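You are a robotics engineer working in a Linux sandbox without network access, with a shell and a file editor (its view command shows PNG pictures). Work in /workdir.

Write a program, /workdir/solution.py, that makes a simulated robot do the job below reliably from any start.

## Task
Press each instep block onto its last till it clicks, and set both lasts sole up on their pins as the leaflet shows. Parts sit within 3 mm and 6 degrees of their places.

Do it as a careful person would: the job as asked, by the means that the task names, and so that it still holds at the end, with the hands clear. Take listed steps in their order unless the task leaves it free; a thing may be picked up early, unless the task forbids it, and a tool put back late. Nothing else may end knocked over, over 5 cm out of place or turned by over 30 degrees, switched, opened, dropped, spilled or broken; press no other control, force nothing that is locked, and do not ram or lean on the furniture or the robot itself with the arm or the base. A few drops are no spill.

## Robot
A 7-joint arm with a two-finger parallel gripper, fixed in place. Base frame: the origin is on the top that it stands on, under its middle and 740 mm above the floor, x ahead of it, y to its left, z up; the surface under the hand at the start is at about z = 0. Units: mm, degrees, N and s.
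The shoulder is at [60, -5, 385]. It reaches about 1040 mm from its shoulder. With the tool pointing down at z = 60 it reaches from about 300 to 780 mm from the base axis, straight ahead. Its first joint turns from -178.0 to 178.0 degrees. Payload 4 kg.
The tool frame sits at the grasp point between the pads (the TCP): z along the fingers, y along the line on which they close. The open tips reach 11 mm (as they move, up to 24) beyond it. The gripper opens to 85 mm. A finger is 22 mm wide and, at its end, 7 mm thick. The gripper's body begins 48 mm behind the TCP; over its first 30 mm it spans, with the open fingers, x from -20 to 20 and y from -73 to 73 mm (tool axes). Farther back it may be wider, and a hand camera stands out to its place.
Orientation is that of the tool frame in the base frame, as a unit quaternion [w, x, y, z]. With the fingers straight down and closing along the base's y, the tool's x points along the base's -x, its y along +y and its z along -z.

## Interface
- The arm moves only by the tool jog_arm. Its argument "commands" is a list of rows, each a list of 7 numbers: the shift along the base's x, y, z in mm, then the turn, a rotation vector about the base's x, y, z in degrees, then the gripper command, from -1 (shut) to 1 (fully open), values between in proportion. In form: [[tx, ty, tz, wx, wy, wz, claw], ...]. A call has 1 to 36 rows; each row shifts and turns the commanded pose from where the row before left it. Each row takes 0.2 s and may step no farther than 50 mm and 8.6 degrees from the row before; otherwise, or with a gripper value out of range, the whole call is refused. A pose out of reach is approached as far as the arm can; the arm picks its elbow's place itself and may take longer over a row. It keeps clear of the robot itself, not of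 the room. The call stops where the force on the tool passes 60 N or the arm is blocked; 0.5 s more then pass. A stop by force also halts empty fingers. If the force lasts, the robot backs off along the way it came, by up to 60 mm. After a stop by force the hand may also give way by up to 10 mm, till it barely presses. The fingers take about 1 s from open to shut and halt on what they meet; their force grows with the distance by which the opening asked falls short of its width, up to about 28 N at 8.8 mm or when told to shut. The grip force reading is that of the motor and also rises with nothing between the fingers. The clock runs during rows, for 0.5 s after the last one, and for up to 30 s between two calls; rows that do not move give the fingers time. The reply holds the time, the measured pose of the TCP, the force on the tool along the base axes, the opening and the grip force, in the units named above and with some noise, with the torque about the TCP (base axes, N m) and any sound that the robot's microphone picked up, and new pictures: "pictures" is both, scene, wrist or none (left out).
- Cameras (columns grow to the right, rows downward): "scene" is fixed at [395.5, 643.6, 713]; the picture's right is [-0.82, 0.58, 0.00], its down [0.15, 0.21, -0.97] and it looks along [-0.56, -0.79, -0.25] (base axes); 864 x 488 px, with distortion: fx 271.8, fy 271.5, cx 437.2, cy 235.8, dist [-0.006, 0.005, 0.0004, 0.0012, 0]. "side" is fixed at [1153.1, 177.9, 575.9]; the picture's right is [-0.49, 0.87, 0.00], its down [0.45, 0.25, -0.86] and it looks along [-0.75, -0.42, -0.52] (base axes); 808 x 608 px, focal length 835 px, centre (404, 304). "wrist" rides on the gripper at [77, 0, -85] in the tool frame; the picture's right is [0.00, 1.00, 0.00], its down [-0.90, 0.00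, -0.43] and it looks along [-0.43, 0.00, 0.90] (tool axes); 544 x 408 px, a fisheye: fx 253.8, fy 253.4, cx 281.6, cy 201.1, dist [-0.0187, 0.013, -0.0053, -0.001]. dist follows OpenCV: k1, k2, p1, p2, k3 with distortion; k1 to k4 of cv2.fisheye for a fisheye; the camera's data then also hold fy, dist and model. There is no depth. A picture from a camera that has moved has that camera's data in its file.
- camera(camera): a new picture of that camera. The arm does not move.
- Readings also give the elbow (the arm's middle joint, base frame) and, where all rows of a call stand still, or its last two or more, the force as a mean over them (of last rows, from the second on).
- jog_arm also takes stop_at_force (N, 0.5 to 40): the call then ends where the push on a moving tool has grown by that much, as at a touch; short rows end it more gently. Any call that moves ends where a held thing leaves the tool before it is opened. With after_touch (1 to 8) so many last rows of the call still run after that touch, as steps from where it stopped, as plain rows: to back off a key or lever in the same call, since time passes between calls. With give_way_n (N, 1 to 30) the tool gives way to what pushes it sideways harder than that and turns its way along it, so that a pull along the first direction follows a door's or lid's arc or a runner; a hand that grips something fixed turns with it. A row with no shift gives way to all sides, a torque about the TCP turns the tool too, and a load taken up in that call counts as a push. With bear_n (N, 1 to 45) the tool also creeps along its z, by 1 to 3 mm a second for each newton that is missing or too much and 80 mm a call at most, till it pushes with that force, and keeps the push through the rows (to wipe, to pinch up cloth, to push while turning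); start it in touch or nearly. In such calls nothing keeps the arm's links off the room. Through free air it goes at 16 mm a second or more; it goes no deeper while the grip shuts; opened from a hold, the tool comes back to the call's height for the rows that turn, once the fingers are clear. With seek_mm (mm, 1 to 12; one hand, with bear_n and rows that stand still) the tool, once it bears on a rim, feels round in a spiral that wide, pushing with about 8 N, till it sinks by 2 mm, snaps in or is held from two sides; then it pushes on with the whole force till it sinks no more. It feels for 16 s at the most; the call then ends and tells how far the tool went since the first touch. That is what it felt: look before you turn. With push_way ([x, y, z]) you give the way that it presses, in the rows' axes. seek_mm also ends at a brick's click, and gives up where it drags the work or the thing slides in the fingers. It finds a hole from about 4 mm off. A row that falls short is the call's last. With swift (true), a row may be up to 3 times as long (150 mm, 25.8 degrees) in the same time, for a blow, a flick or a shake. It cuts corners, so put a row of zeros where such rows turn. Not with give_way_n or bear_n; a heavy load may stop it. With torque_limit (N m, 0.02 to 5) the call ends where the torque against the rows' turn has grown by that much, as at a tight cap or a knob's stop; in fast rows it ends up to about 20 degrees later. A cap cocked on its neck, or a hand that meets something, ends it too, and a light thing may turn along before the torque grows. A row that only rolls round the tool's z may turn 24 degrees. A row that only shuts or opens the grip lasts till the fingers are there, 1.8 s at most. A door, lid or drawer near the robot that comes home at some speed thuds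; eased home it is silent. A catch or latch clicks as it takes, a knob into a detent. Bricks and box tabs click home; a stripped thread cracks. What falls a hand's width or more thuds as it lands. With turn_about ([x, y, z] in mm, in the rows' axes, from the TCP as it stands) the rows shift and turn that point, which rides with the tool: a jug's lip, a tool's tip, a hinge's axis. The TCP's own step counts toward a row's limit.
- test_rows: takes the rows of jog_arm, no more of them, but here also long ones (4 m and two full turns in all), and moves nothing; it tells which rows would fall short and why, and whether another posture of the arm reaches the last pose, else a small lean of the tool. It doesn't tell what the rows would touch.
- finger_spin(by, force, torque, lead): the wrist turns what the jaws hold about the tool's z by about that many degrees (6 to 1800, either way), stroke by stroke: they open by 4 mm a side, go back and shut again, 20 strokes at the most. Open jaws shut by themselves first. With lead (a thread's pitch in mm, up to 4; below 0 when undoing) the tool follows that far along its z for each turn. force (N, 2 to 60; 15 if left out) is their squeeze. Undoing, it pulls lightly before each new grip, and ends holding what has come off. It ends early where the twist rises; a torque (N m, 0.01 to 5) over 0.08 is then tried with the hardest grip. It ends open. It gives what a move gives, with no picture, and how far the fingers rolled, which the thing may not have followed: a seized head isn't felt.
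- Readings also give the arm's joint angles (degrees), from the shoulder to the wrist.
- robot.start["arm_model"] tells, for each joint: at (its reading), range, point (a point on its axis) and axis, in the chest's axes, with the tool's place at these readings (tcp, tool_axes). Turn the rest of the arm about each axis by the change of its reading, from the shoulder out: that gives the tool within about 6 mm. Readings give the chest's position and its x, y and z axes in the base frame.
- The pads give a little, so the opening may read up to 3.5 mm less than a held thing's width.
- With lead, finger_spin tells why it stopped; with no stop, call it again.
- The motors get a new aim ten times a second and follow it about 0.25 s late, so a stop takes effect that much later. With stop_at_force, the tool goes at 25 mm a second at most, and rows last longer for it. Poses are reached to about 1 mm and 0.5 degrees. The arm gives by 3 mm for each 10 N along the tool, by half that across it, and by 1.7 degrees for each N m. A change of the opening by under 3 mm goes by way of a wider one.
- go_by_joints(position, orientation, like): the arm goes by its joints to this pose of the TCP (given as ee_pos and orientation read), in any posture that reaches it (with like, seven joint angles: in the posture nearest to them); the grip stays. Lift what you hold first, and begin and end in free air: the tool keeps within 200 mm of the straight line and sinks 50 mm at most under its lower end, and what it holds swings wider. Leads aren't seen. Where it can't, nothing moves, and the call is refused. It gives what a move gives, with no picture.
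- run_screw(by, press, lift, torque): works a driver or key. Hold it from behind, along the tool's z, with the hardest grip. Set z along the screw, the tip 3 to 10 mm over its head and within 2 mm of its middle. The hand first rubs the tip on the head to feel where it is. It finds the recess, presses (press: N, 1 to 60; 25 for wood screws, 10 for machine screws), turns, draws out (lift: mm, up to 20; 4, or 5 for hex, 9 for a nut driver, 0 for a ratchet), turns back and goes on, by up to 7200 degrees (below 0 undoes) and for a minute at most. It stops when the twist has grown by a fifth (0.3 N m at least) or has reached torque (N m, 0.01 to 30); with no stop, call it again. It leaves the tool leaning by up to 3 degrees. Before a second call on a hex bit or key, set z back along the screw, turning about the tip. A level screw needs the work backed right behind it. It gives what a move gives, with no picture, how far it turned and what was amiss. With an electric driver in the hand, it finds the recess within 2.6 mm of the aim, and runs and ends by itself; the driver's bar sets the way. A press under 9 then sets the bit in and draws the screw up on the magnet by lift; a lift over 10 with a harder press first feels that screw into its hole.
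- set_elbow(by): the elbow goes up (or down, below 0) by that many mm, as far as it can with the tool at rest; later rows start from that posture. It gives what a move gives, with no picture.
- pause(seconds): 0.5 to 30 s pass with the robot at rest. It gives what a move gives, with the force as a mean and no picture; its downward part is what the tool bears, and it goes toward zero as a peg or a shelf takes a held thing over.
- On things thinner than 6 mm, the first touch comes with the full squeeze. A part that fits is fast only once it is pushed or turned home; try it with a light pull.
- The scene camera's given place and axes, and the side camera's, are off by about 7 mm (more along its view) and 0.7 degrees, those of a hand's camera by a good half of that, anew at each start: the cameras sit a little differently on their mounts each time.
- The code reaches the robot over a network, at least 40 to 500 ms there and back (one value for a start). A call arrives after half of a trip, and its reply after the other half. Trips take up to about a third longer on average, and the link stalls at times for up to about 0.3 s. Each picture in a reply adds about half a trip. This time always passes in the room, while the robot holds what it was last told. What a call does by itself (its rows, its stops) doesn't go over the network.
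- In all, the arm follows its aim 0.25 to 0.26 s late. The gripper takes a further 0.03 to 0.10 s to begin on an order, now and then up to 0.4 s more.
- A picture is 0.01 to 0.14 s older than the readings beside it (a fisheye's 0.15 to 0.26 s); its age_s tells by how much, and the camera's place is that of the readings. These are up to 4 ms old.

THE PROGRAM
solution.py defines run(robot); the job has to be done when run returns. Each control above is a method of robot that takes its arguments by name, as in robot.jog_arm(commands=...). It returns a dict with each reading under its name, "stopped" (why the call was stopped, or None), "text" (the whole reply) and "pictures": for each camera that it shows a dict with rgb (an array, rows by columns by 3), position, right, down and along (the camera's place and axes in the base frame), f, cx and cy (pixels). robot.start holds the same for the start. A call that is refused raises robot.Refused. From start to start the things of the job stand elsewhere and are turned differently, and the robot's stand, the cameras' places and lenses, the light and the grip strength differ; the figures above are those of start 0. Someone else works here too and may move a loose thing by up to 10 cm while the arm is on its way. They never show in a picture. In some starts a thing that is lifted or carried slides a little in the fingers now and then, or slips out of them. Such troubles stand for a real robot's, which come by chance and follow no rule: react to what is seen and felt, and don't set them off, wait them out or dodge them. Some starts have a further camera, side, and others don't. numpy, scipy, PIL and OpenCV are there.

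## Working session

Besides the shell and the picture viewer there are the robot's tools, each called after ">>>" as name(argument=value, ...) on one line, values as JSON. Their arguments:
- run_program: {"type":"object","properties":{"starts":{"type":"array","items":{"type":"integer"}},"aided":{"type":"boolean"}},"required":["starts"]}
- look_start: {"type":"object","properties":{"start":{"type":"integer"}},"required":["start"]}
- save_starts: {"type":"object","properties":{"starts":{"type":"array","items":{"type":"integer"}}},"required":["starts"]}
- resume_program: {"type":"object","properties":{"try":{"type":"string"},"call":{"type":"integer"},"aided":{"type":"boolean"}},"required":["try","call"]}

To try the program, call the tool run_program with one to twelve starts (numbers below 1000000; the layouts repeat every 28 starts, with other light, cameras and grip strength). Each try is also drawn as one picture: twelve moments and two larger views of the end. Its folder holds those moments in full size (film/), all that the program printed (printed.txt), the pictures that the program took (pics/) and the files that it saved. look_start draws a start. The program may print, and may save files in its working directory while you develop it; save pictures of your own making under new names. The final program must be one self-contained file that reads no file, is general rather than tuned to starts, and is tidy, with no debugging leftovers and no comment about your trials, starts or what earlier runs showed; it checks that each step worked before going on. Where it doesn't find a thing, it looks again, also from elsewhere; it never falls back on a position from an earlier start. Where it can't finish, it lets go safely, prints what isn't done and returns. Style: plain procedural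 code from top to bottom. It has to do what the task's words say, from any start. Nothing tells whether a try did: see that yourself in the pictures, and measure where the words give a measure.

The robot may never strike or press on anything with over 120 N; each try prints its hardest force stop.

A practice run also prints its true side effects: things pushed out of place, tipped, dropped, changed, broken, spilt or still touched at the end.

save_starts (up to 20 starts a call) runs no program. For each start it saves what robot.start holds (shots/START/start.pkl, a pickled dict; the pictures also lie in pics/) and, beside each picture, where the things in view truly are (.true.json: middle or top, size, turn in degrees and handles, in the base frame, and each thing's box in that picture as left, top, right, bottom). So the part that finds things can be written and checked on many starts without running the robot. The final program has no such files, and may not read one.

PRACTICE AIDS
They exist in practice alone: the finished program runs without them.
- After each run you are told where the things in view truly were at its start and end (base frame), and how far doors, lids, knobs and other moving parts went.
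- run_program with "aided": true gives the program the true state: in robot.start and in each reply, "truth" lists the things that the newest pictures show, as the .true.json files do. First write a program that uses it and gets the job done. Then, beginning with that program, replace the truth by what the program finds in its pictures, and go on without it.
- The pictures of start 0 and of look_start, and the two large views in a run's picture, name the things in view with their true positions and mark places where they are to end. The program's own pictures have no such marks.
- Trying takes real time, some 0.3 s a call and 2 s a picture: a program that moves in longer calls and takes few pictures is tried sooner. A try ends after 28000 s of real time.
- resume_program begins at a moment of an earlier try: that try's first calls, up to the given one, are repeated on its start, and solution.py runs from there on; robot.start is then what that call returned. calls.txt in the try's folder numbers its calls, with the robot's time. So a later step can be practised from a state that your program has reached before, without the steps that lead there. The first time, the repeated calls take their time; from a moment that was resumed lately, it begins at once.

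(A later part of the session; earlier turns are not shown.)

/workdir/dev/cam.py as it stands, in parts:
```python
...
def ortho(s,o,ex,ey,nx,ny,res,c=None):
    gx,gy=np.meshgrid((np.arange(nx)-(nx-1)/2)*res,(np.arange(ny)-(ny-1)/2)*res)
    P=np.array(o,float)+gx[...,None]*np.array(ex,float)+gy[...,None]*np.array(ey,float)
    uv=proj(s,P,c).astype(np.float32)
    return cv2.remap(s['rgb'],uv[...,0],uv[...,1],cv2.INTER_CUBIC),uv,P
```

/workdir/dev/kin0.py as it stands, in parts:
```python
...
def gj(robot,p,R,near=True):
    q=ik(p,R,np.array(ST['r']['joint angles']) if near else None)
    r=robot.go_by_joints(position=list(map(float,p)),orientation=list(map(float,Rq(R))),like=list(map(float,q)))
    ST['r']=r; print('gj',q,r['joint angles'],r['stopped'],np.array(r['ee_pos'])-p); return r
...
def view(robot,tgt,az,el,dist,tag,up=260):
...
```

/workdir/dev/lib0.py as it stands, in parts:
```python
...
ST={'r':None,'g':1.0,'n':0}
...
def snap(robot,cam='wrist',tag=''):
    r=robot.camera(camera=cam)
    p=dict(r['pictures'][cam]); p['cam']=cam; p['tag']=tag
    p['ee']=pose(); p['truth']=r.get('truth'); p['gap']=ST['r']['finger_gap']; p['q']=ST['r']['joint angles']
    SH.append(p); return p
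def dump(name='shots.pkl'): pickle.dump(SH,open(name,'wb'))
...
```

View /workdir/v/a.png

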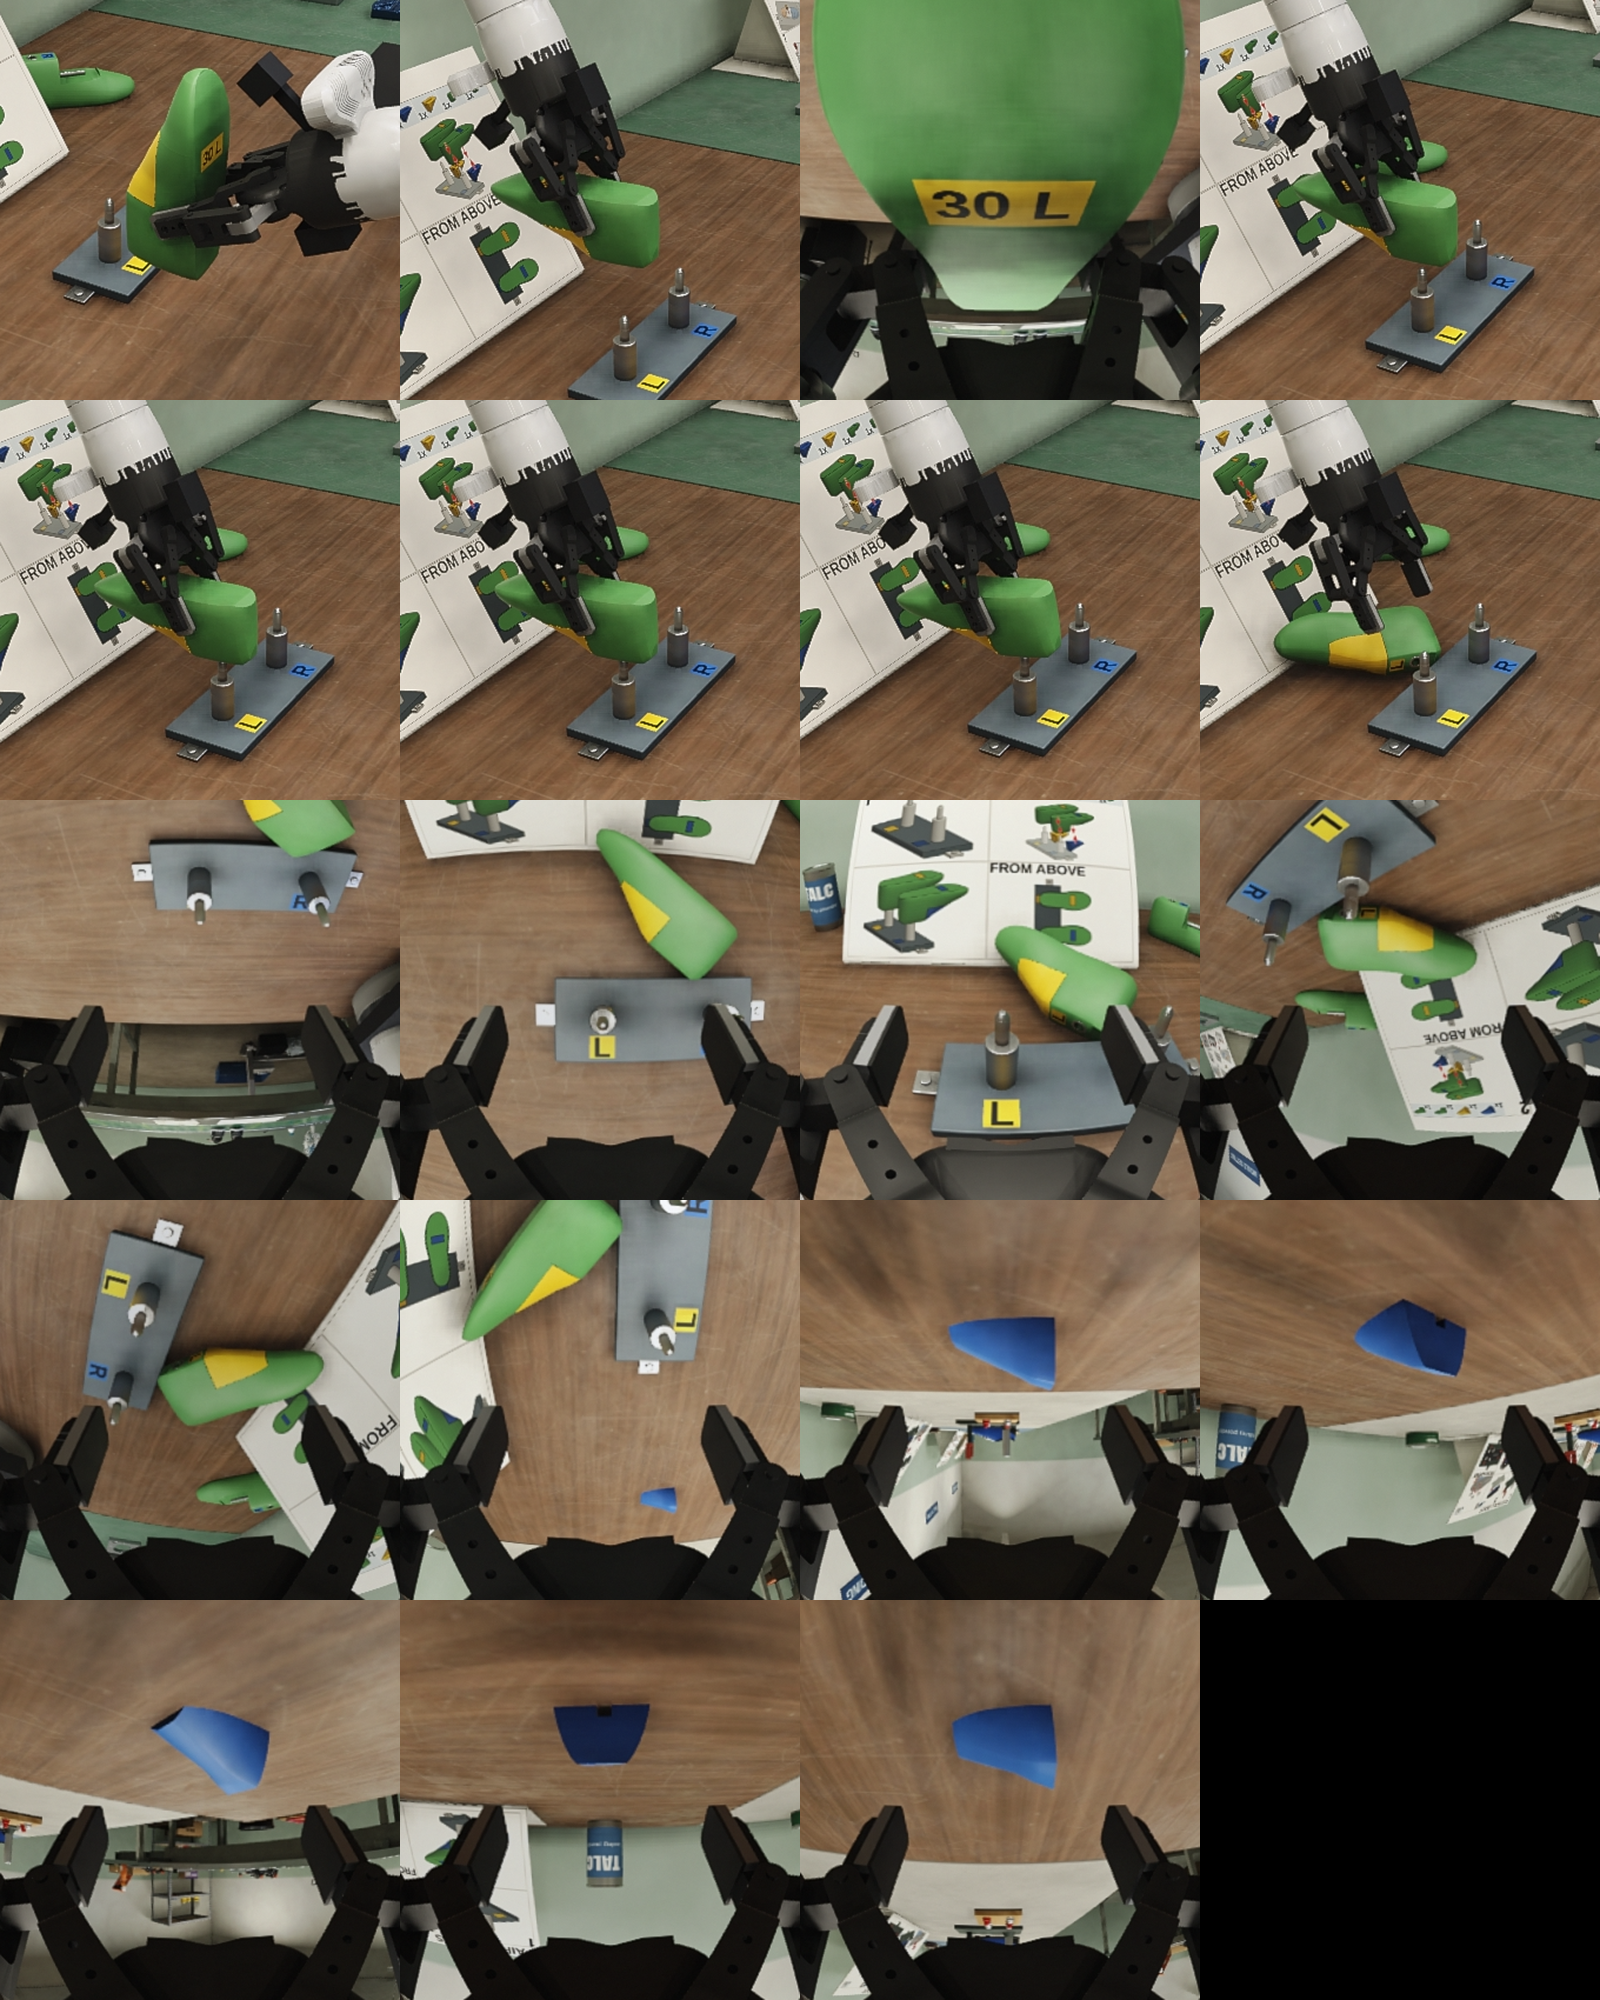

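```bash
cd /workdir; cd dev; cat > t.py <<'EOF'
from cam import *
from PIL import Image
T=[]
for s in range(28):
    d=pickle.load(open(f'../shots/{s}/start.pkl','rb')); out=np.zeros((250,230,3),np.uint8)
    for c in ('wrist','scene','side'):
        p=d['pictures'][c]; im,uv,P=ortho(p,[400,0,0],[1,0,0],[0,-1,0],230,250,7.)
        h,w=p['rgb'].shape[:2]; ok=(uv[...,0]>1)&(uv[...,0]<w-2)&(uv[...,1]>1)&(uv[...,1]<h-2)&((P-p['position'])@p['along']>50)&(im.max(-1)>8)
        hsv=cv2.cvtColor(out,cv2.COLOR_RGB2HSV)
        out[ok]=im[ok]
    cv2.circle(out,(int(114.5-340/7),124),4,(255,0,0),-1); cv2.putText(out,str(s),(2,14),0,.5,(255,255,0),1)
    T.append(out)
Image.fromarray(np.vstack([np.hstack(T[i:i+7]) for i in range(0,28,7)])).save('../v/a.png')
EOF
python3 t.py; cd ..; cat > dev/e10.py <<'EOF'
def run(robot):
    ST['r']=robot.start
    for az,el in ((-48,14),(-48,40),(-90,15),(-20,15),(10,15),(42,14),(42,35),(70,30),(-110,25),(-138,40),(-10,35)): view(robot,[606,-241,34],az,el,215,'last',up=220)
    for az,el in ((-90,20),(-60,25),(-120,25),(-180,45),(-150,35)): view(robot,[355,-255,45],az,el,220,'stand',up=220)
    dump()
EOF
cat dev/lib0.py dev/kin0.py dev/e10.py > solution.py
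```

```text
(no output)
```

View /workdir/v/a.png

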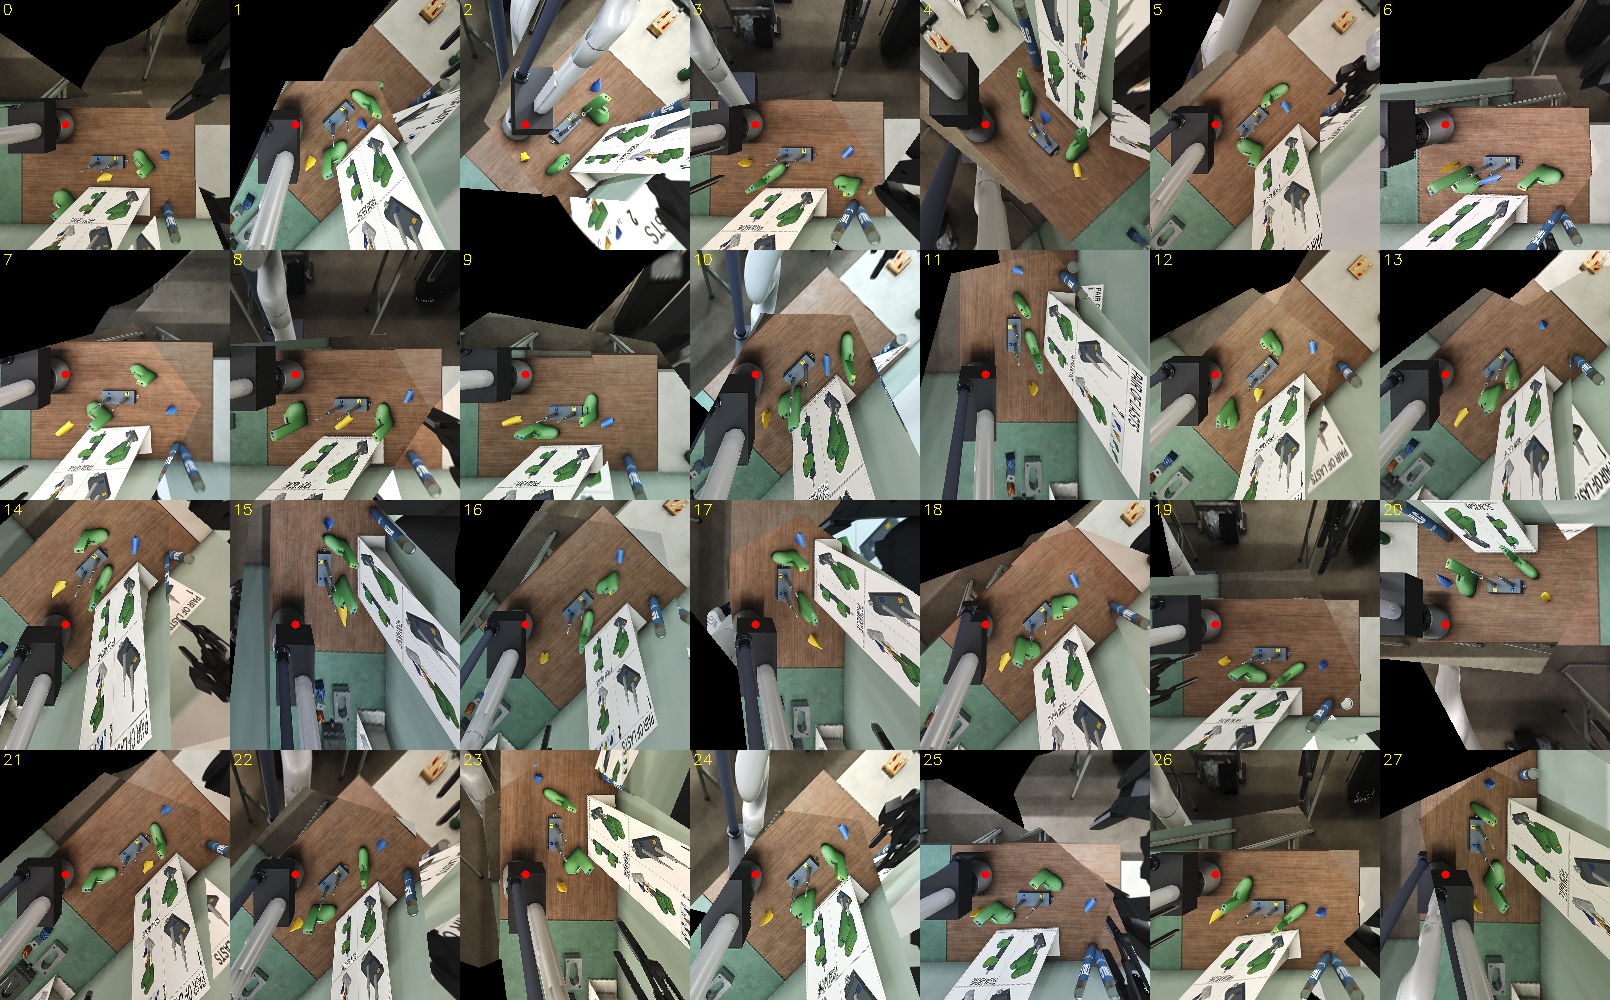

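>>> run_program(starts=[0], aided=true)

```text
start 0: the program ran to its end; ended at 97 s after 44 calls; force stops 0; side effects: none; picture: runs/014_start0/film.png
truly, at the start (base frame, mm): left last middle [606.0, -241.0, 34.0], turned 42.0 degrees; right last middle [76.0, -513.0, 34.0], turned 45.0 degrees; yellow instep block middle [346.0, -360.0, 16.0], turned -105.0 degrees; blue instep block middle [747.0, -210.0, 16.0], turned -176.0 degrees
truly, at the end (base frame, mm): left last middle [675.0, -231.0, 34.0], turned 41.0 degrees; right last middle [76.0, -513.0, 34.0], turned 45.0 degrees; yellow instep block middle [346.0, -360.0, 16.0], turned -105.0 degrees; blue instep block middle [747.0, -210.0, 16.0], turned -176.0 degrees; last leaflet middle [431.0, -528.0, 133.0], turned 179.0 degrees
noview last -20 15
noview last 42 14
noview last 70 30
noview stand -90 20
noview stand -60 25
```

```bash
cd /workdir; ls; ls dev runs; cat dev/lib0.py
```

```text
dev
pics
runs
shots
solution.py
start0
v
dev:
c004.npy
cal1.py
cam.py
e1.py
e10.py
e2.py
e3.py
e4.py
e5.py
e6.py
e7.py
e8.py
e9.py
kin0.py
lib0.py
out.sh
sheet.py
t.py

runs:
002_start1
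004_start0
005_start0
006_start0
007_start0
008_start0
009_start0
010_start0
011_start0
012_start0
013_start0
014_start0
import numpy as np, pickle, time
from scipy.spatial.transform import Rotation as Rot
np.set_printoptions(precision=2,suppress=True,linewidth=160)
ST={'r':None,'g':1.0,'n':0}
SH=[]
def qR(q): return Rot.from_quat([q[1],q[2],q[3],q[0]]).as_matrix()
def Rq(R):
    x,y,z,w=Rot.from_matrix(R).as_quat(); return [w,x,y,z]
def pose(): return np.array(ST['r']['ee_pos'],float), qR(ST['r']['orientation'])
def rz(a): return Rot.from_euler('z',a,degrees=True).as_matrix()
def ry(a): return Rot.from_euler('y',a,degrees=True).as_matrix()
def rx(a): return Rot.from_euler('x',a,degrees=True).as_matrix()
DOWN=np.diag([-1.,1,-1])
def jog(robot,rows,**k):
    r=robot.jog_arm(commands=[list(map(float,x)) for x in rows],**k); ST['r']=r
    if extra(r): print('   >>',extra(r))
    return r
def move(robot,p,R=None,g=None,step=40,ang=8,tail=0,**k):
    if g is not None: ST['g']=g
    p0,R0=pose()
    if R is None: R=R0
    d=np.array(p,float)-p0; w=np.degrees(Rot.from_matrix(R@R0.T).as_rotvec())
    n=int(max(1,np.ceil(np.linalg.norm(d)/step),np.ceil(np.linalg.norm(w)/ang)))
    rows=[[*(d/n),*(w/n),ST['g']]]*n+[[0]*6+[ST['g']]]*tail
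    for i in range(0,len(rows),36):
        r=jog(robot,rows[i:i+36],**k)
        if r['stopped']: break
    return r
def grip(robot,g,n=6):
    ST['g']=g
    return jog(robot,[[0]*6+[g]]*n)
def snap(robot,cam='wrist',tag=''):
    r=robot.camera(camera=cam)
    p=dict(r['pictures'][cam]); p['cam']=cam; p['tag']=tag
    p['ee']=pose(); p['truth']=r.get('truth'); p['gap']=ST['r']['finger_gap']; p['q']=ST['r']['joint angles']
    SH.append(p); return p
def dump(name='shots.pkl'): pickle.dump(SH,open(name,'wb'))
def show(tag=''):
    r=ST['r']; print(tag,'t',r['time_s'],'p',r['ee_pos'],'F',r['ft_force'],'T',r['wrist_torque'],'gap',r['finger_gap'],r['grasp_force'],'q',np.round(r['joint angles']).astype(int))
CAMP=np.array([77.,0,-85]); CAMA=np.array([-.43,0,.903])
def aim(target,R,dist):
    return np.array(target,float)-R@(CAMP+CAMA*dist)

def extra(r): return [l for l in r['text'].split('\n') if l.split(':')[0] not in ('time_s','ee_pos','orientation','ft_force','wrist_torque','finger_gap','grasp_force','joint angles','elbow','chest position','chest axes',"joints allow a turn about the tool's z of",'mean force')]
def fine(robot,p,R):
    move(robot,p,R,tail=2)
    p0,R0=pose()
    if np.linalg.norm(p0-p)>.8: move(robot,p,R,tail=2)
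def tr(p,*names): print('   TRUTH',[(t['name'][:6],t['centre'],t['yaw'],t['tilt'],t['foot_top_z']) for t in p['truth'] if t['name'].split()[0] in names])
```

```bash
cd /workdir; cat dev/kin0.py; cat dev/cam.py; cat dev/cal1.py; cat dev/sheet.py
```

```text
SHO=np.array([60.,0,384.8]); L1,L2,L3=420.8,314.3,309.5
LO=np.array([-175,-126,-175,2,-175,-117,-175.]); HI=np.array([175,126,175,145,175,117,175.])
def Rax(a,i):
    a=np.radians(np.asarray(a,float)); c,s=np.cos(a),np.sin(a); M=np.zeros(a.shape+(3,3)); j,k=(i+1)%3,(i+2)%3
    M[...,i,i]=1; M[...,j,j]=c; M[...,k,k]=c; M[...,k,j]=s; M[...,j,k]=-s
    return M
R0=np.diag([-1.,-1,1])
def fk(q):
    q=np.asarray(q,float)
    A=Rax(q[...,0],2)@Rax(q[...,1],1); E=SHO+L1*A[...,2]
    B=A@Rax(-q[...,2],2)@Rax(q[...,3],1); W=E+L2*B[...,2]
    C=B@Rax(-q[...,4],2)@Rax(q[...,5],1)@Rax(-q[...,6],2)@R0
    return E,W,W+L3*C[...,2],C
def ik_all(p,R,sw=np.arange(-80,81,5.)):
    W=p-L3*R[:,2]; v=W-SHO; d=np.linalg.norm(v)
    if d>L1+L2-1 or d<150: return np.zeros((0,7)),np.zeros(0)
    v=v/d; a=(L1*L1-L2*L2+d*d)/(2*d); h=np.sqrt(L1*L1-a*a)
    u=np.array([0,0,1.])-v*v[2]; u/=np.linalg.norm(u); w=np.cross(v,u)
    s=np.radians(sw)[:,None]; E=a*v+h*(u*np.cos(s)+w*np.sin(s))
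    q=np.zeros((len(sw),7)); q[:,0]=np.degrees(np.arctan2(E[:,1],E[:,0])); q[:,1]=np.degrees(np.arccos(E[:,2]/L1))
    A=Rax(q[:,0],2)@Rax(q[:,1],1); f=np.einsum('nji,nj->ni',A,(v*d-E)/L2)
    q[:,2]=-np.degrees(np.arctan2(f[:,1],f[:,0])); q[:,3]=np.degrees(np.arccos(np.clip(f[:,2],-1,1)))
    B=A@Rax(-q[:,2],2)@Rax(q[:,3],1); M=B.transpose(0,2,1)@R@R0.T
    q[:,4]=-np.degrees(np.arctan2(M[:,1,2],M[:,0,2])); q[:,5]=np.degrees(np.arccos(np.clip(M[:,2,2],-1,1)))
    q[:,6]=-np.degrees(np.arctan2(M[:,2,1],-M[:,2,0]))
    q2=q.copy(); q2[:,4]+=180; q2[:,5]*=-1; q2[:,6]+=180
    q=(np.r_[q,q2]+180)%360-180
    return q,np.r_[sw,sw]
def ik(p,R,near=None):
    q,sw=ik_all(np.array(p,float),R)
    if not len(q): return None
    m=np.minimum(q-LO,HI-q)
    c=(np.maximum(0,40-m)**2).sum(1)+.2*sw**2+1e6*(m.min(1)<2)
    if near is not None: c+=.02*((q-near)**2).sum(1)
    return q[c.argmin()]
def gj(robot,p,R,near=True):
    q=ik(p,R,np.array(ST['r']['joint angles']) if near else None)
    r=robot.go_by_joints(position=list(map(float,p)),orientation=list(map(float,Rq(R))),like=list(map(float,q)))
    ST['r']=r; print('gj',q,r['joint angles'],r['stopped'],np.array(r['ee_pos'])-p); return r
def weigh(robot,tag):
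    r=robot.pause(seconds=1.); ST['r']=r; show(tag); print('    mean',r.get('mean force'))
def G(theta,camside):
    d=np.array([np.sin(np.radians(theta)),0,-np.cos(np.radians(theta))]); y=np.array([0,camside,0.])
    return np.c_[np.cross(y,d),y,d]
def view(robot,tgt,az,el,dist,tag,up=260):
    best=None
    for side in (1,-1):
        R=rz(az)@G(90-el-25.5*side,side); p=aim(tgt,R,dist)
        q=ik(p,R)
        if q is None: continue
        m=np.minimum(q-LO,HI-q).min(); E,W,_,_=fk(q)
        if m<12 or p[2]<45 or min(W[1],E[1],p[1])<-400 or W[2]<100: continue
        if best is None or m>best[0]: best=(m,p,R)
    if best is None: print('noview',tag,az,el); return
    _,p,R=best
    p0,R0=pose(); move(robot,[p0[0],p0[1],max(p0[2],up)])
    try:
        q=ik(np.array([p[0],p[1],max(p[2],up)]),R)
        ST['r']=robot.go_by_joints(position=[float(p[0]),float(p[1]),float(max(p[2],up))],orientation=list(map(float,Rq(R))),like=list(map(float,q)))
    except Exception as e: print('refused',tag,az,el,str(e)[:150]); return
    move(robot,p,R,tail=2); return snap(robot,'wrist',tag)
def path(robot,poses,g=None,step=25,ang=7,tail=2,**k):
    if g is not None: ST['g']=g
    p0,R0=pose(); rows=[]
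    for p,R in poses:
        d=np.array(p,float)-p0; w=np.degrees(Rot.from_matrix(R@R0.T).as_rotvec())
        n=int(max(1,np.ceil(np.linalg.norm(d)/step),np.ceil(np.linalg.norm(w)/ang)))
        rows+=[[*(d/n),*(w/n),ST['g']]]*n; p0,R0=np.array(p,float),R
    rows+=[[0]*6+[ST['g']]]*tail
    for i in range(0,len(rows),36): r=jog(robot,rows[i:i+36],**k)
    return r
def lastpose(p,name='left last'):
    t=[t for t in p['truth'] if t['name']==name][0]
    return np.array(t['centre'][:2]+[0]), t['yaw']+90
import numpy as np, cv2, pickle
from scipy.spatial.transform import Rotation as Rot
from scipy.optimize import least_squares
np.set_printoptions(precision=2,suppress=True,linewidth=160)
def camRT(s,c=None):
    R=np.array([s['right'],s['down'],s['along']],float).T
    u,_,vt=np.linalg.svd(R); R=u@vt
    p=np.array(s['position'],float)
    if c is not None:
        p=p+R@c[:3]; R=R@Rot.from_rotvec(np.radians(c[3:6])).as_matrix()
    return p,R
def proj(s,P,c=None):
    p,R=camRT(s,c); Q=(np.asarray(P,float)-p)@R
    if s.get('model')=='fisheye':
        r=np.hypot(Q[...,0],Q[...,1])+1e-9; t=np.arctan2(r,Q[...,2]); k=s['dist']; t2=t*t
        d=t*(1+t2*(k[0]+t2*(k[1]+t2*(k[2]+t2*k[3]))))/r
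        x,y=Q[...,0]*d,Q[...,1]*d
    else:
        x,y=Q[...,0]/Q[...,2],Q[...,1]/Q[...,2]
        if 'dist' in s:
            k=s['dist']; r2=x*x+y*y; g=1+k[0]*r2+k[1]*r2*r2
            x,y=x*g+2*k[2]*x*y+k[3]*(r2+2*x*x),y*g+k[2]*(r2+2*y*y)+2*k[3]*x*y
    return np.stack([s['cx']+s['f']*x,s['cy']+s.get('fy',s['f'])*y],-1)
def rays(s,uv,c=None):
    p,R=camRT(s,c); uv=np.asarray(uv,float)
    x=(uv[...,0]-s['cx'])/s['f']; y=(uv[...,1]-s['cy'])/s.get('fy',s['f'])
    if s.get('model')=='fisheye':
        d=np.hypot(x,y)+1e-9; t=d.copy(); k=s['dist']
        for _ in range(6):
            t2=t*t; t=d/(1+t2*(k[0]+t2*(k[1]+t2*(k[2]+t2*k[3]))))
        v=np.stack([x/d*np.sin(t),y/d*np.sin(t),np.cos(t)],-1)
    else:
        v=np.stack([x,y,np.ones_like(x)],-1); v/=np.linalg.norm(v,axis=-1,keepdims=True)
    return p,v@R.T
def onz(s,uv,z=0,c=None):
    p,v=rays(s,uv,c); return p+v*((z-p[2])/v[...,2:3])
def ortho(s,o,ex,ey,nx,ny,res,c=None):
    gx,gy=np.meshgrid((np.arange(nx)-(nx-1)/2)*res,(np.arange(ny)-(ny-1)/2)*res)
    P=np.array(o,float)+gx[...,None]*np.array(ex,float)+gy[...,None]*np.array(ey,float)
    uv=proj(s,P,c).astype(np.float32)
    return cv2.remap(s['rgb'],uv[...,0],uv[...,1],cv2.INTER_CUBIC),uv,P
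from cam import *
S=[s for s in pickle.load(open('../runs/004_start0/shots.pkl','rb')) if s['cam']=='wrist' and s['tag']!='shut']
for s in S[::5]:
    p,R=s['ee']; pc,Rc=camRT(s); print(R.T@(pc-p),np.degrees(Rot.from_matrix(R.T@Rc).as_rotvec()),s['age_s'])
# table-plane texture matching in rectified views
O=[]
for s in S:
    im,uv,P=ortho(s,[560,-200,0],[1,0,0],[0,1,0],700,500,1.0)
    hsv=cv2.cvtColor(im,cv2.COLOR_RGB2HSV)
    ok=((hsv[...,0]<18)&(hsv[...,1]>50)&(hsv[...,1]<170)&(hsv[...,2]>60)&(uv[...,0]>20)&(uv[...,0]<524)&(uv[...,1]>5)&(uv[...,1]<400)).astype(np.uint8)
    ok&=np.linalg.norm(P-camRT(s)[0],axis=-1)<380
    ok=cv2.erode(ok,np.ones((9,9)))
    g=cv2.cvtColor(im,cv2.COLOR_RGB2GRAY).astype(np.float32)
    g=cv2.GaussianBlur(g,(0,0),1.0)-cv2.GaussianBlur(g,(0,0),5)
    O.append((g,ok,uv,P))
M=[]
h=20;w=14
for i in range(len(S)):
  for j in range(i+1,len(S)):
    if (i+j)%2: continue
    for y in range(40,460,40):
      for x in range(40,660,40):
        if O[i][1][y-h:y+h+1,x-h:x+h+1].min()==0 or O[j][1][y-h-6:y+h+7,x-h-6:x+h+7].min()==0: continue
        r=cv2.matchTemplate(O[j][0][y-h-w:y+h+w+1,x-h-w:x+h+w+1],O[i][0][y-h:y+h+1,x-h:x+h+1],cv2.TM_CCOEFF_NORMED)
        _,m,_,(a,b)=cv2.minMaxLoc(r)
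        if m<.6 or min(a,b)==0 or max(a,b)==2*w: continue
        da=.5*(r[b,a-1]-r[b,a+1])/(r[b,a-1]-2*m+r[b,a+1]); db=.5*(r[b-1,a]-r[b+1,a])/(r[b-1,a]-2*m+r[b+1,a])
        P=O[i][3][y,x]; Q=P+[a-w+da,b-w+db,0]
        M.append((i,j,*proj(S[i],P),*proj(S[j],Q)))
M=np.array(M); print(len(M))
def res(c):
    A=np.zeros((len(M),3));B=A.copy()
    for i,s in enumerate(S):
        k=M[:,0]==i
        if k.any(): A[k]=onz(s,M[k,2:4],c[6],c)
        k=M[:,1]==i
        if k.any(): B[k]=onz(s,M[k,4:6],c[6],c)
    return (A-B)[:,:2].ravel()
print('before',np.median(abs(res(np.zeros(7)))))
r=least_squares(res,np.zeros(7),loss='cauchy',f_scale=.5); print(r.x,np.median(abs(r.fun)))
for i in range(len(S)):
    k=(M[:,0]==i);k2=M[:,1]==i
    e=np.r_[r.fun.reshape(-1,2)[k],-r.fun.reshape(-1,2)[k2]]
    if len(e): print(i,len(e),np.median(e,0),end='; ')
np.save('c004.npy',r.x)
import pickle,sys,numpy as np
from PIL import Image
sys.path.insert(0,'/workdir/dev')
from cam import proj
def sheet(S,out='/workdir/v/a.png',cols=4,size=400,half=None):
    W=Image.new('RGB',(size*cols,size*((len(S)+cols-1)//cols)))
    for i,s in enumerate(S):
        if s['cam']=='wrist': h=half or 150; u,v=282,235
        else:
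            h=half or 110; u,v=proj(s,s['ee'][0])
        W.paste(Image.fromarray(s['rgb']).crop((int(u-h),int(v-h),int(u+h),int(v+h))).resize((size,size),Image.LANCZOS),(size*(i%cols),size*(i//cols)))
    W.save(out)
if __name__=='__main__':
    S=pickle.load(open(f'/workdir/runs/{sys.argv[1]}/shots.pkl','rb'))
    print([(i,s['cam'][0:2],s['tag']) for i,s in enumerate(S)])
    if len(sys.argv)>2 and sys.argv[2]!='all': S=[S[int(i)] for i in sys.argv[2].split(',')]
    sheet(S,half=int(sys.argv[3]) if len(sys.argv)>3 else None)
```

```bash
cd /workdir; cat dev/e5.py; cat dev/e8.py; cat dev/e9.py; cat dev/e10.py; cat shots/0/pics/000_wrist.true.json; cat shots/0/pics/000_wrist.json
```

```text
def weigh(robot,tag):
    r=robot.pause(seconds=1.5); ST['r']=r; show(tag); print('    mean',r.get('mean force'))
def run(robot):
    ST['r']=robot.start
    B=np.array([346,-360,0.]); ab=-15; L=np.array([606,-241,0.]); al=132
    Rb=rz(ab)@DOWN
    pb=B+rz(ab)@[-8,0,22.5]
    gj(robot,pb+[0,0,250],Rb)
    move(robot,pb+[0,0,25],Rb,g=.65)
    fine(robot,pb,Rb)
    grip(robot,-1); show('gripped')
    move(robot,pb+[0,0,150],Rb,tail=3); weigh(robot,'block')
    Rl=rz(al)@DOWN
    pl=L+rz(al)@[7.7-8+.5,1.,22.5+37]
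    gj(robot,pl+[0,0,100],Rl)
    move(robot,pl+[0,0,50],Rl,tail=2)
    fine(robot,pl+[0,0,12],Rl)
    r=jog(robot,[[0,0,-2,0,0,0,-1]]*12,stop_at_force=10); show('touch')
    grip(robot,.6)
    move(robot,pl+[0,0,90],Rl,g=1,tail=2); p=snap(robot,'wrist','joined'); tr(p,'left','yellow')
    t=[t for t in p['truth'] if t['name']=='left last'][0]
    L=np.array(t['centre'][:2]+[0]); al=t['yaw']+90
    for X in (-35,):
        pg=L+rz(al)@[X,0,28]
        move(robot,pg+[0,0,80],Rl); fine(robot,pg,Rl); weigh(robot,'free'); grip(robot,-1); show('gripped')
        move(robot,pg+[0,0,100],Rl,step=10,tail=2); weigh(robot,'lifted'); tr(snap(robot,'side','l'),'left'); snap(robot,'wrist','l')
        weigh(robot,'lifted'); tr(snap(robot,'side','l'),'left')
    dump()
def run(robot):
    ST['r']=robot.start
    p=snap(robot,'wrist','joined'); tr(p,'left','yellow'); L,al=lastpose(p)
    Ro=rz(al); g=G(-27,1); gp=np.array([-20,0,27.])
    R=Ro@g; pg=L+Ro@gp
    gj(robot,pg-R[:,2]*100,R); fine(robot,pg,R); grip(robot,-1); show('gripped'); snap(robot,'wrist','l')
    move(robot,pg+[0,0,110],R,step=15,tail=2); weigh(robot,'lifted'); tr(snap(robot,'side','l'),'left')
    Rh=rz(90)@ry(-90); H=np.array([540,-60,90.5])
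    H=H+[0,0,0]; H[1]-=30
    R=Rh@g; ph=H+Rh@gp
    print(R[:,2],ph)
    gj(robot,ph+[0,0,70],R); weigh(robot,'turned'); tr(snap(robot,'side','l'),'left')
    move(robot,ph+[0,0,10],R,tail=2)
    jog(robot,[[0,0,-1.5,0,0,0,-1]]*14,stop_at_force=4); weigh(robot,'down'); tr(snap(robot,'side','l'),'left')
    H=pose()[0]-Rh@gp
    grip(robot,.42); weigh(robot,'open60'); tr(snap(robot,'side','l'),'left')
    grip(robot,.75); weigh(robot,'open75'); tr(snap(robot,'side','l'),'left')
    for th,X,z in [(-27,25,22),(-50,45,18),(-90,52,15),(-130,45,13),(-153,20,13),(-153,-25,13)]:
        path(robot,[(H+Rh@[X,0,z],Rh@G(th,1))],step=15); show(f'cage {th} {pose()[0]-H-Rh@[X,0,z]}'); tr(snap(robot,'side','l'),'left')
    grip(robot,-1); show('regrip'); tr(snap(robot,'side','l'),'left'); snap(robot,'wrist','l2')
    move(robot,pose()[0]+[0,0,120],step=15,tail=2); weigh(robot,'lifted'); tr(snap(robot,'side','l'),'left')
    dump()
def run(robot):
    ST['r']=robot.start; ST['g']=-1
    tr(snap(robot,'side','l'),'left'); show()
    g=G(-153,1); gp=np.array([-25.6,1.,13.5]); hole=np.array([-55.7,-.6,69])
    Rp=rz(-90)@rx(180); pin=np.array([415,-255,53.])
    R=Rp@g; p=pin+Rp@(gp-hole)
    gj(robot,p+[0,0,90],R); weigh(robot,'over'); tr(snap(robot,'side','l'),'left'); snap(robot,'wrist','over')
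    fine(robot,p+[0,0,38],R); show(f'{p}'); tr(snap(robot,'side','l'),'left')
    jog(robot,[[0,0,-2,0,0,0,-1]]*24,stop_at_force=3); weigh(robot,'down'); tr(snap(robot,'side','l'),'left')
    for i in range(2):
        jog(robot,[[0,0,-1.5,0,0,0,-1]]*3); show('more');  tr(snap(robot,'side','l'),'left')
    grip(robot,1); show('open');  tr(snap(robot,'side','l'),'left')
    move(robot,pose()[0]-R[:,2]*110,R,tail=2); tr(snap(robot,'wrist','pin'),'left','yellow')
    for az,el in ((-90,85),(-90,30),(-45,40),(-20,25),(-130,25),(-160,50),(0,60)): view(robot,[415,-310,90],az,el,230,'pin',up=230)
    for az,el in ((0,15),(-45,20),(45,20),(-90,20),(90,25),(0,40)): view(robot,[747,-210,16],az,el,170,'blue',up=230)
    dump()
def run(robot):
    ST['r']=robot.start
    for az,el in ((-48,14),(-48,40),(-90,15),(-20,15),(10,15),(42,14),(42,35),(70,30),(-110,25),(-138,40),(-10,35)): view(robot,[606,-241,34],az,el,215,'last',up=220)
    for az,el in ((-90,20),(-60,25),(-120,25),(-180,45),(-150,35)): view(robot,[355,-255,45],az,el,220,'stand',up=220)
    dump()
{"time_s": 0.0, "things": [{"name": "left last", "centre": [606.0, -241.0, 34.0], "size": [68.0, 181.0, 69.0], "yaw": 42.0, "tilt": 0, "foot_top_z": [0.0, 69.0], "box": [210, 143, 288, 221]}, {"name": "right last", "centre": [76.0, -513.0, 34.0], "size": [68.0, 181.0, 69.0], "yaw": 45.0, "tilt": 0, "foot_top_z": [0.0, 69.0], "box": [62, -60, 149, 8]}, {"name": "yellow instep block", "centre": [346.0, -360.0, 16.0], "size": [50.0, 57.0, 32.0], "yaw": -105.0, "tilt": 0, "foot_top_z": [0.0, 32.0], "box": [166, 25, 200, 66]}, {"name": "blue instep block", "centre": [747.0, -210.0, 16.0], "size": [50.0, 57.0, 32.0], "yaw": -176.0, "tilt": 0, "foot_top_z": [0.0, 32.0], "box": [253, 226, 280, 249]}]}{"position": [437.6, -176.1, 463.5],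 "right": [0.001, 1.0, 0.0002], "down": [0.9035, -0.001, 0.4285], "along": [0.4285, -0.0003, -0.9035], "f": 253.8, "cx": 281.6, "cy": 201.1, "fy": 253.4, "dist": [-0.0187, 0.013, -0.0053, -0.001], "model": "fisheye", "age_s": 0.179}
```

```bash
cd /workdir; python3 dev/sheet.py 014_start0 all 150; cp v/a.png v/b.png; python3 dev/sheet.py 013_start0 all 150
```

```text
[(0, 'wr', 'last'), (1, 'wr', 'last'), (2, 'wr', 'last'), (3, 'wr', 'last'), (4, 'wr', 'last'), (5, 'wr', 'last'), (6, 'wr', 'last'), (7, 'wr', 'last'), (8, 'wr', 'stand'), (9, 'wr', 'stand'), (10, 'wr', 'stand')]
[(0, 'si', 'l'), (1, 'si', 'l'), (2, 'wr', 'over'), (3, 'si', 'l'), (4, 'si', 'l'), (5, 'si', 'l'), (6, 'si', 'l'), (7, 'si', 'l'), (8, 'wr', 'pin'), (9, 'wr', 'pin'), (10, 'wr', 'pin'), (11, 'wr', 'pin'), (12, 'wr', 'pin'), (13, 'wr', 'pin'), (14, 'wr', 'blue'), (15, 'wr', 'blue'), (16, 'wr', 'blue'), (17, 'wr', 'blue'), (18, 'wr', 'blue')]
```

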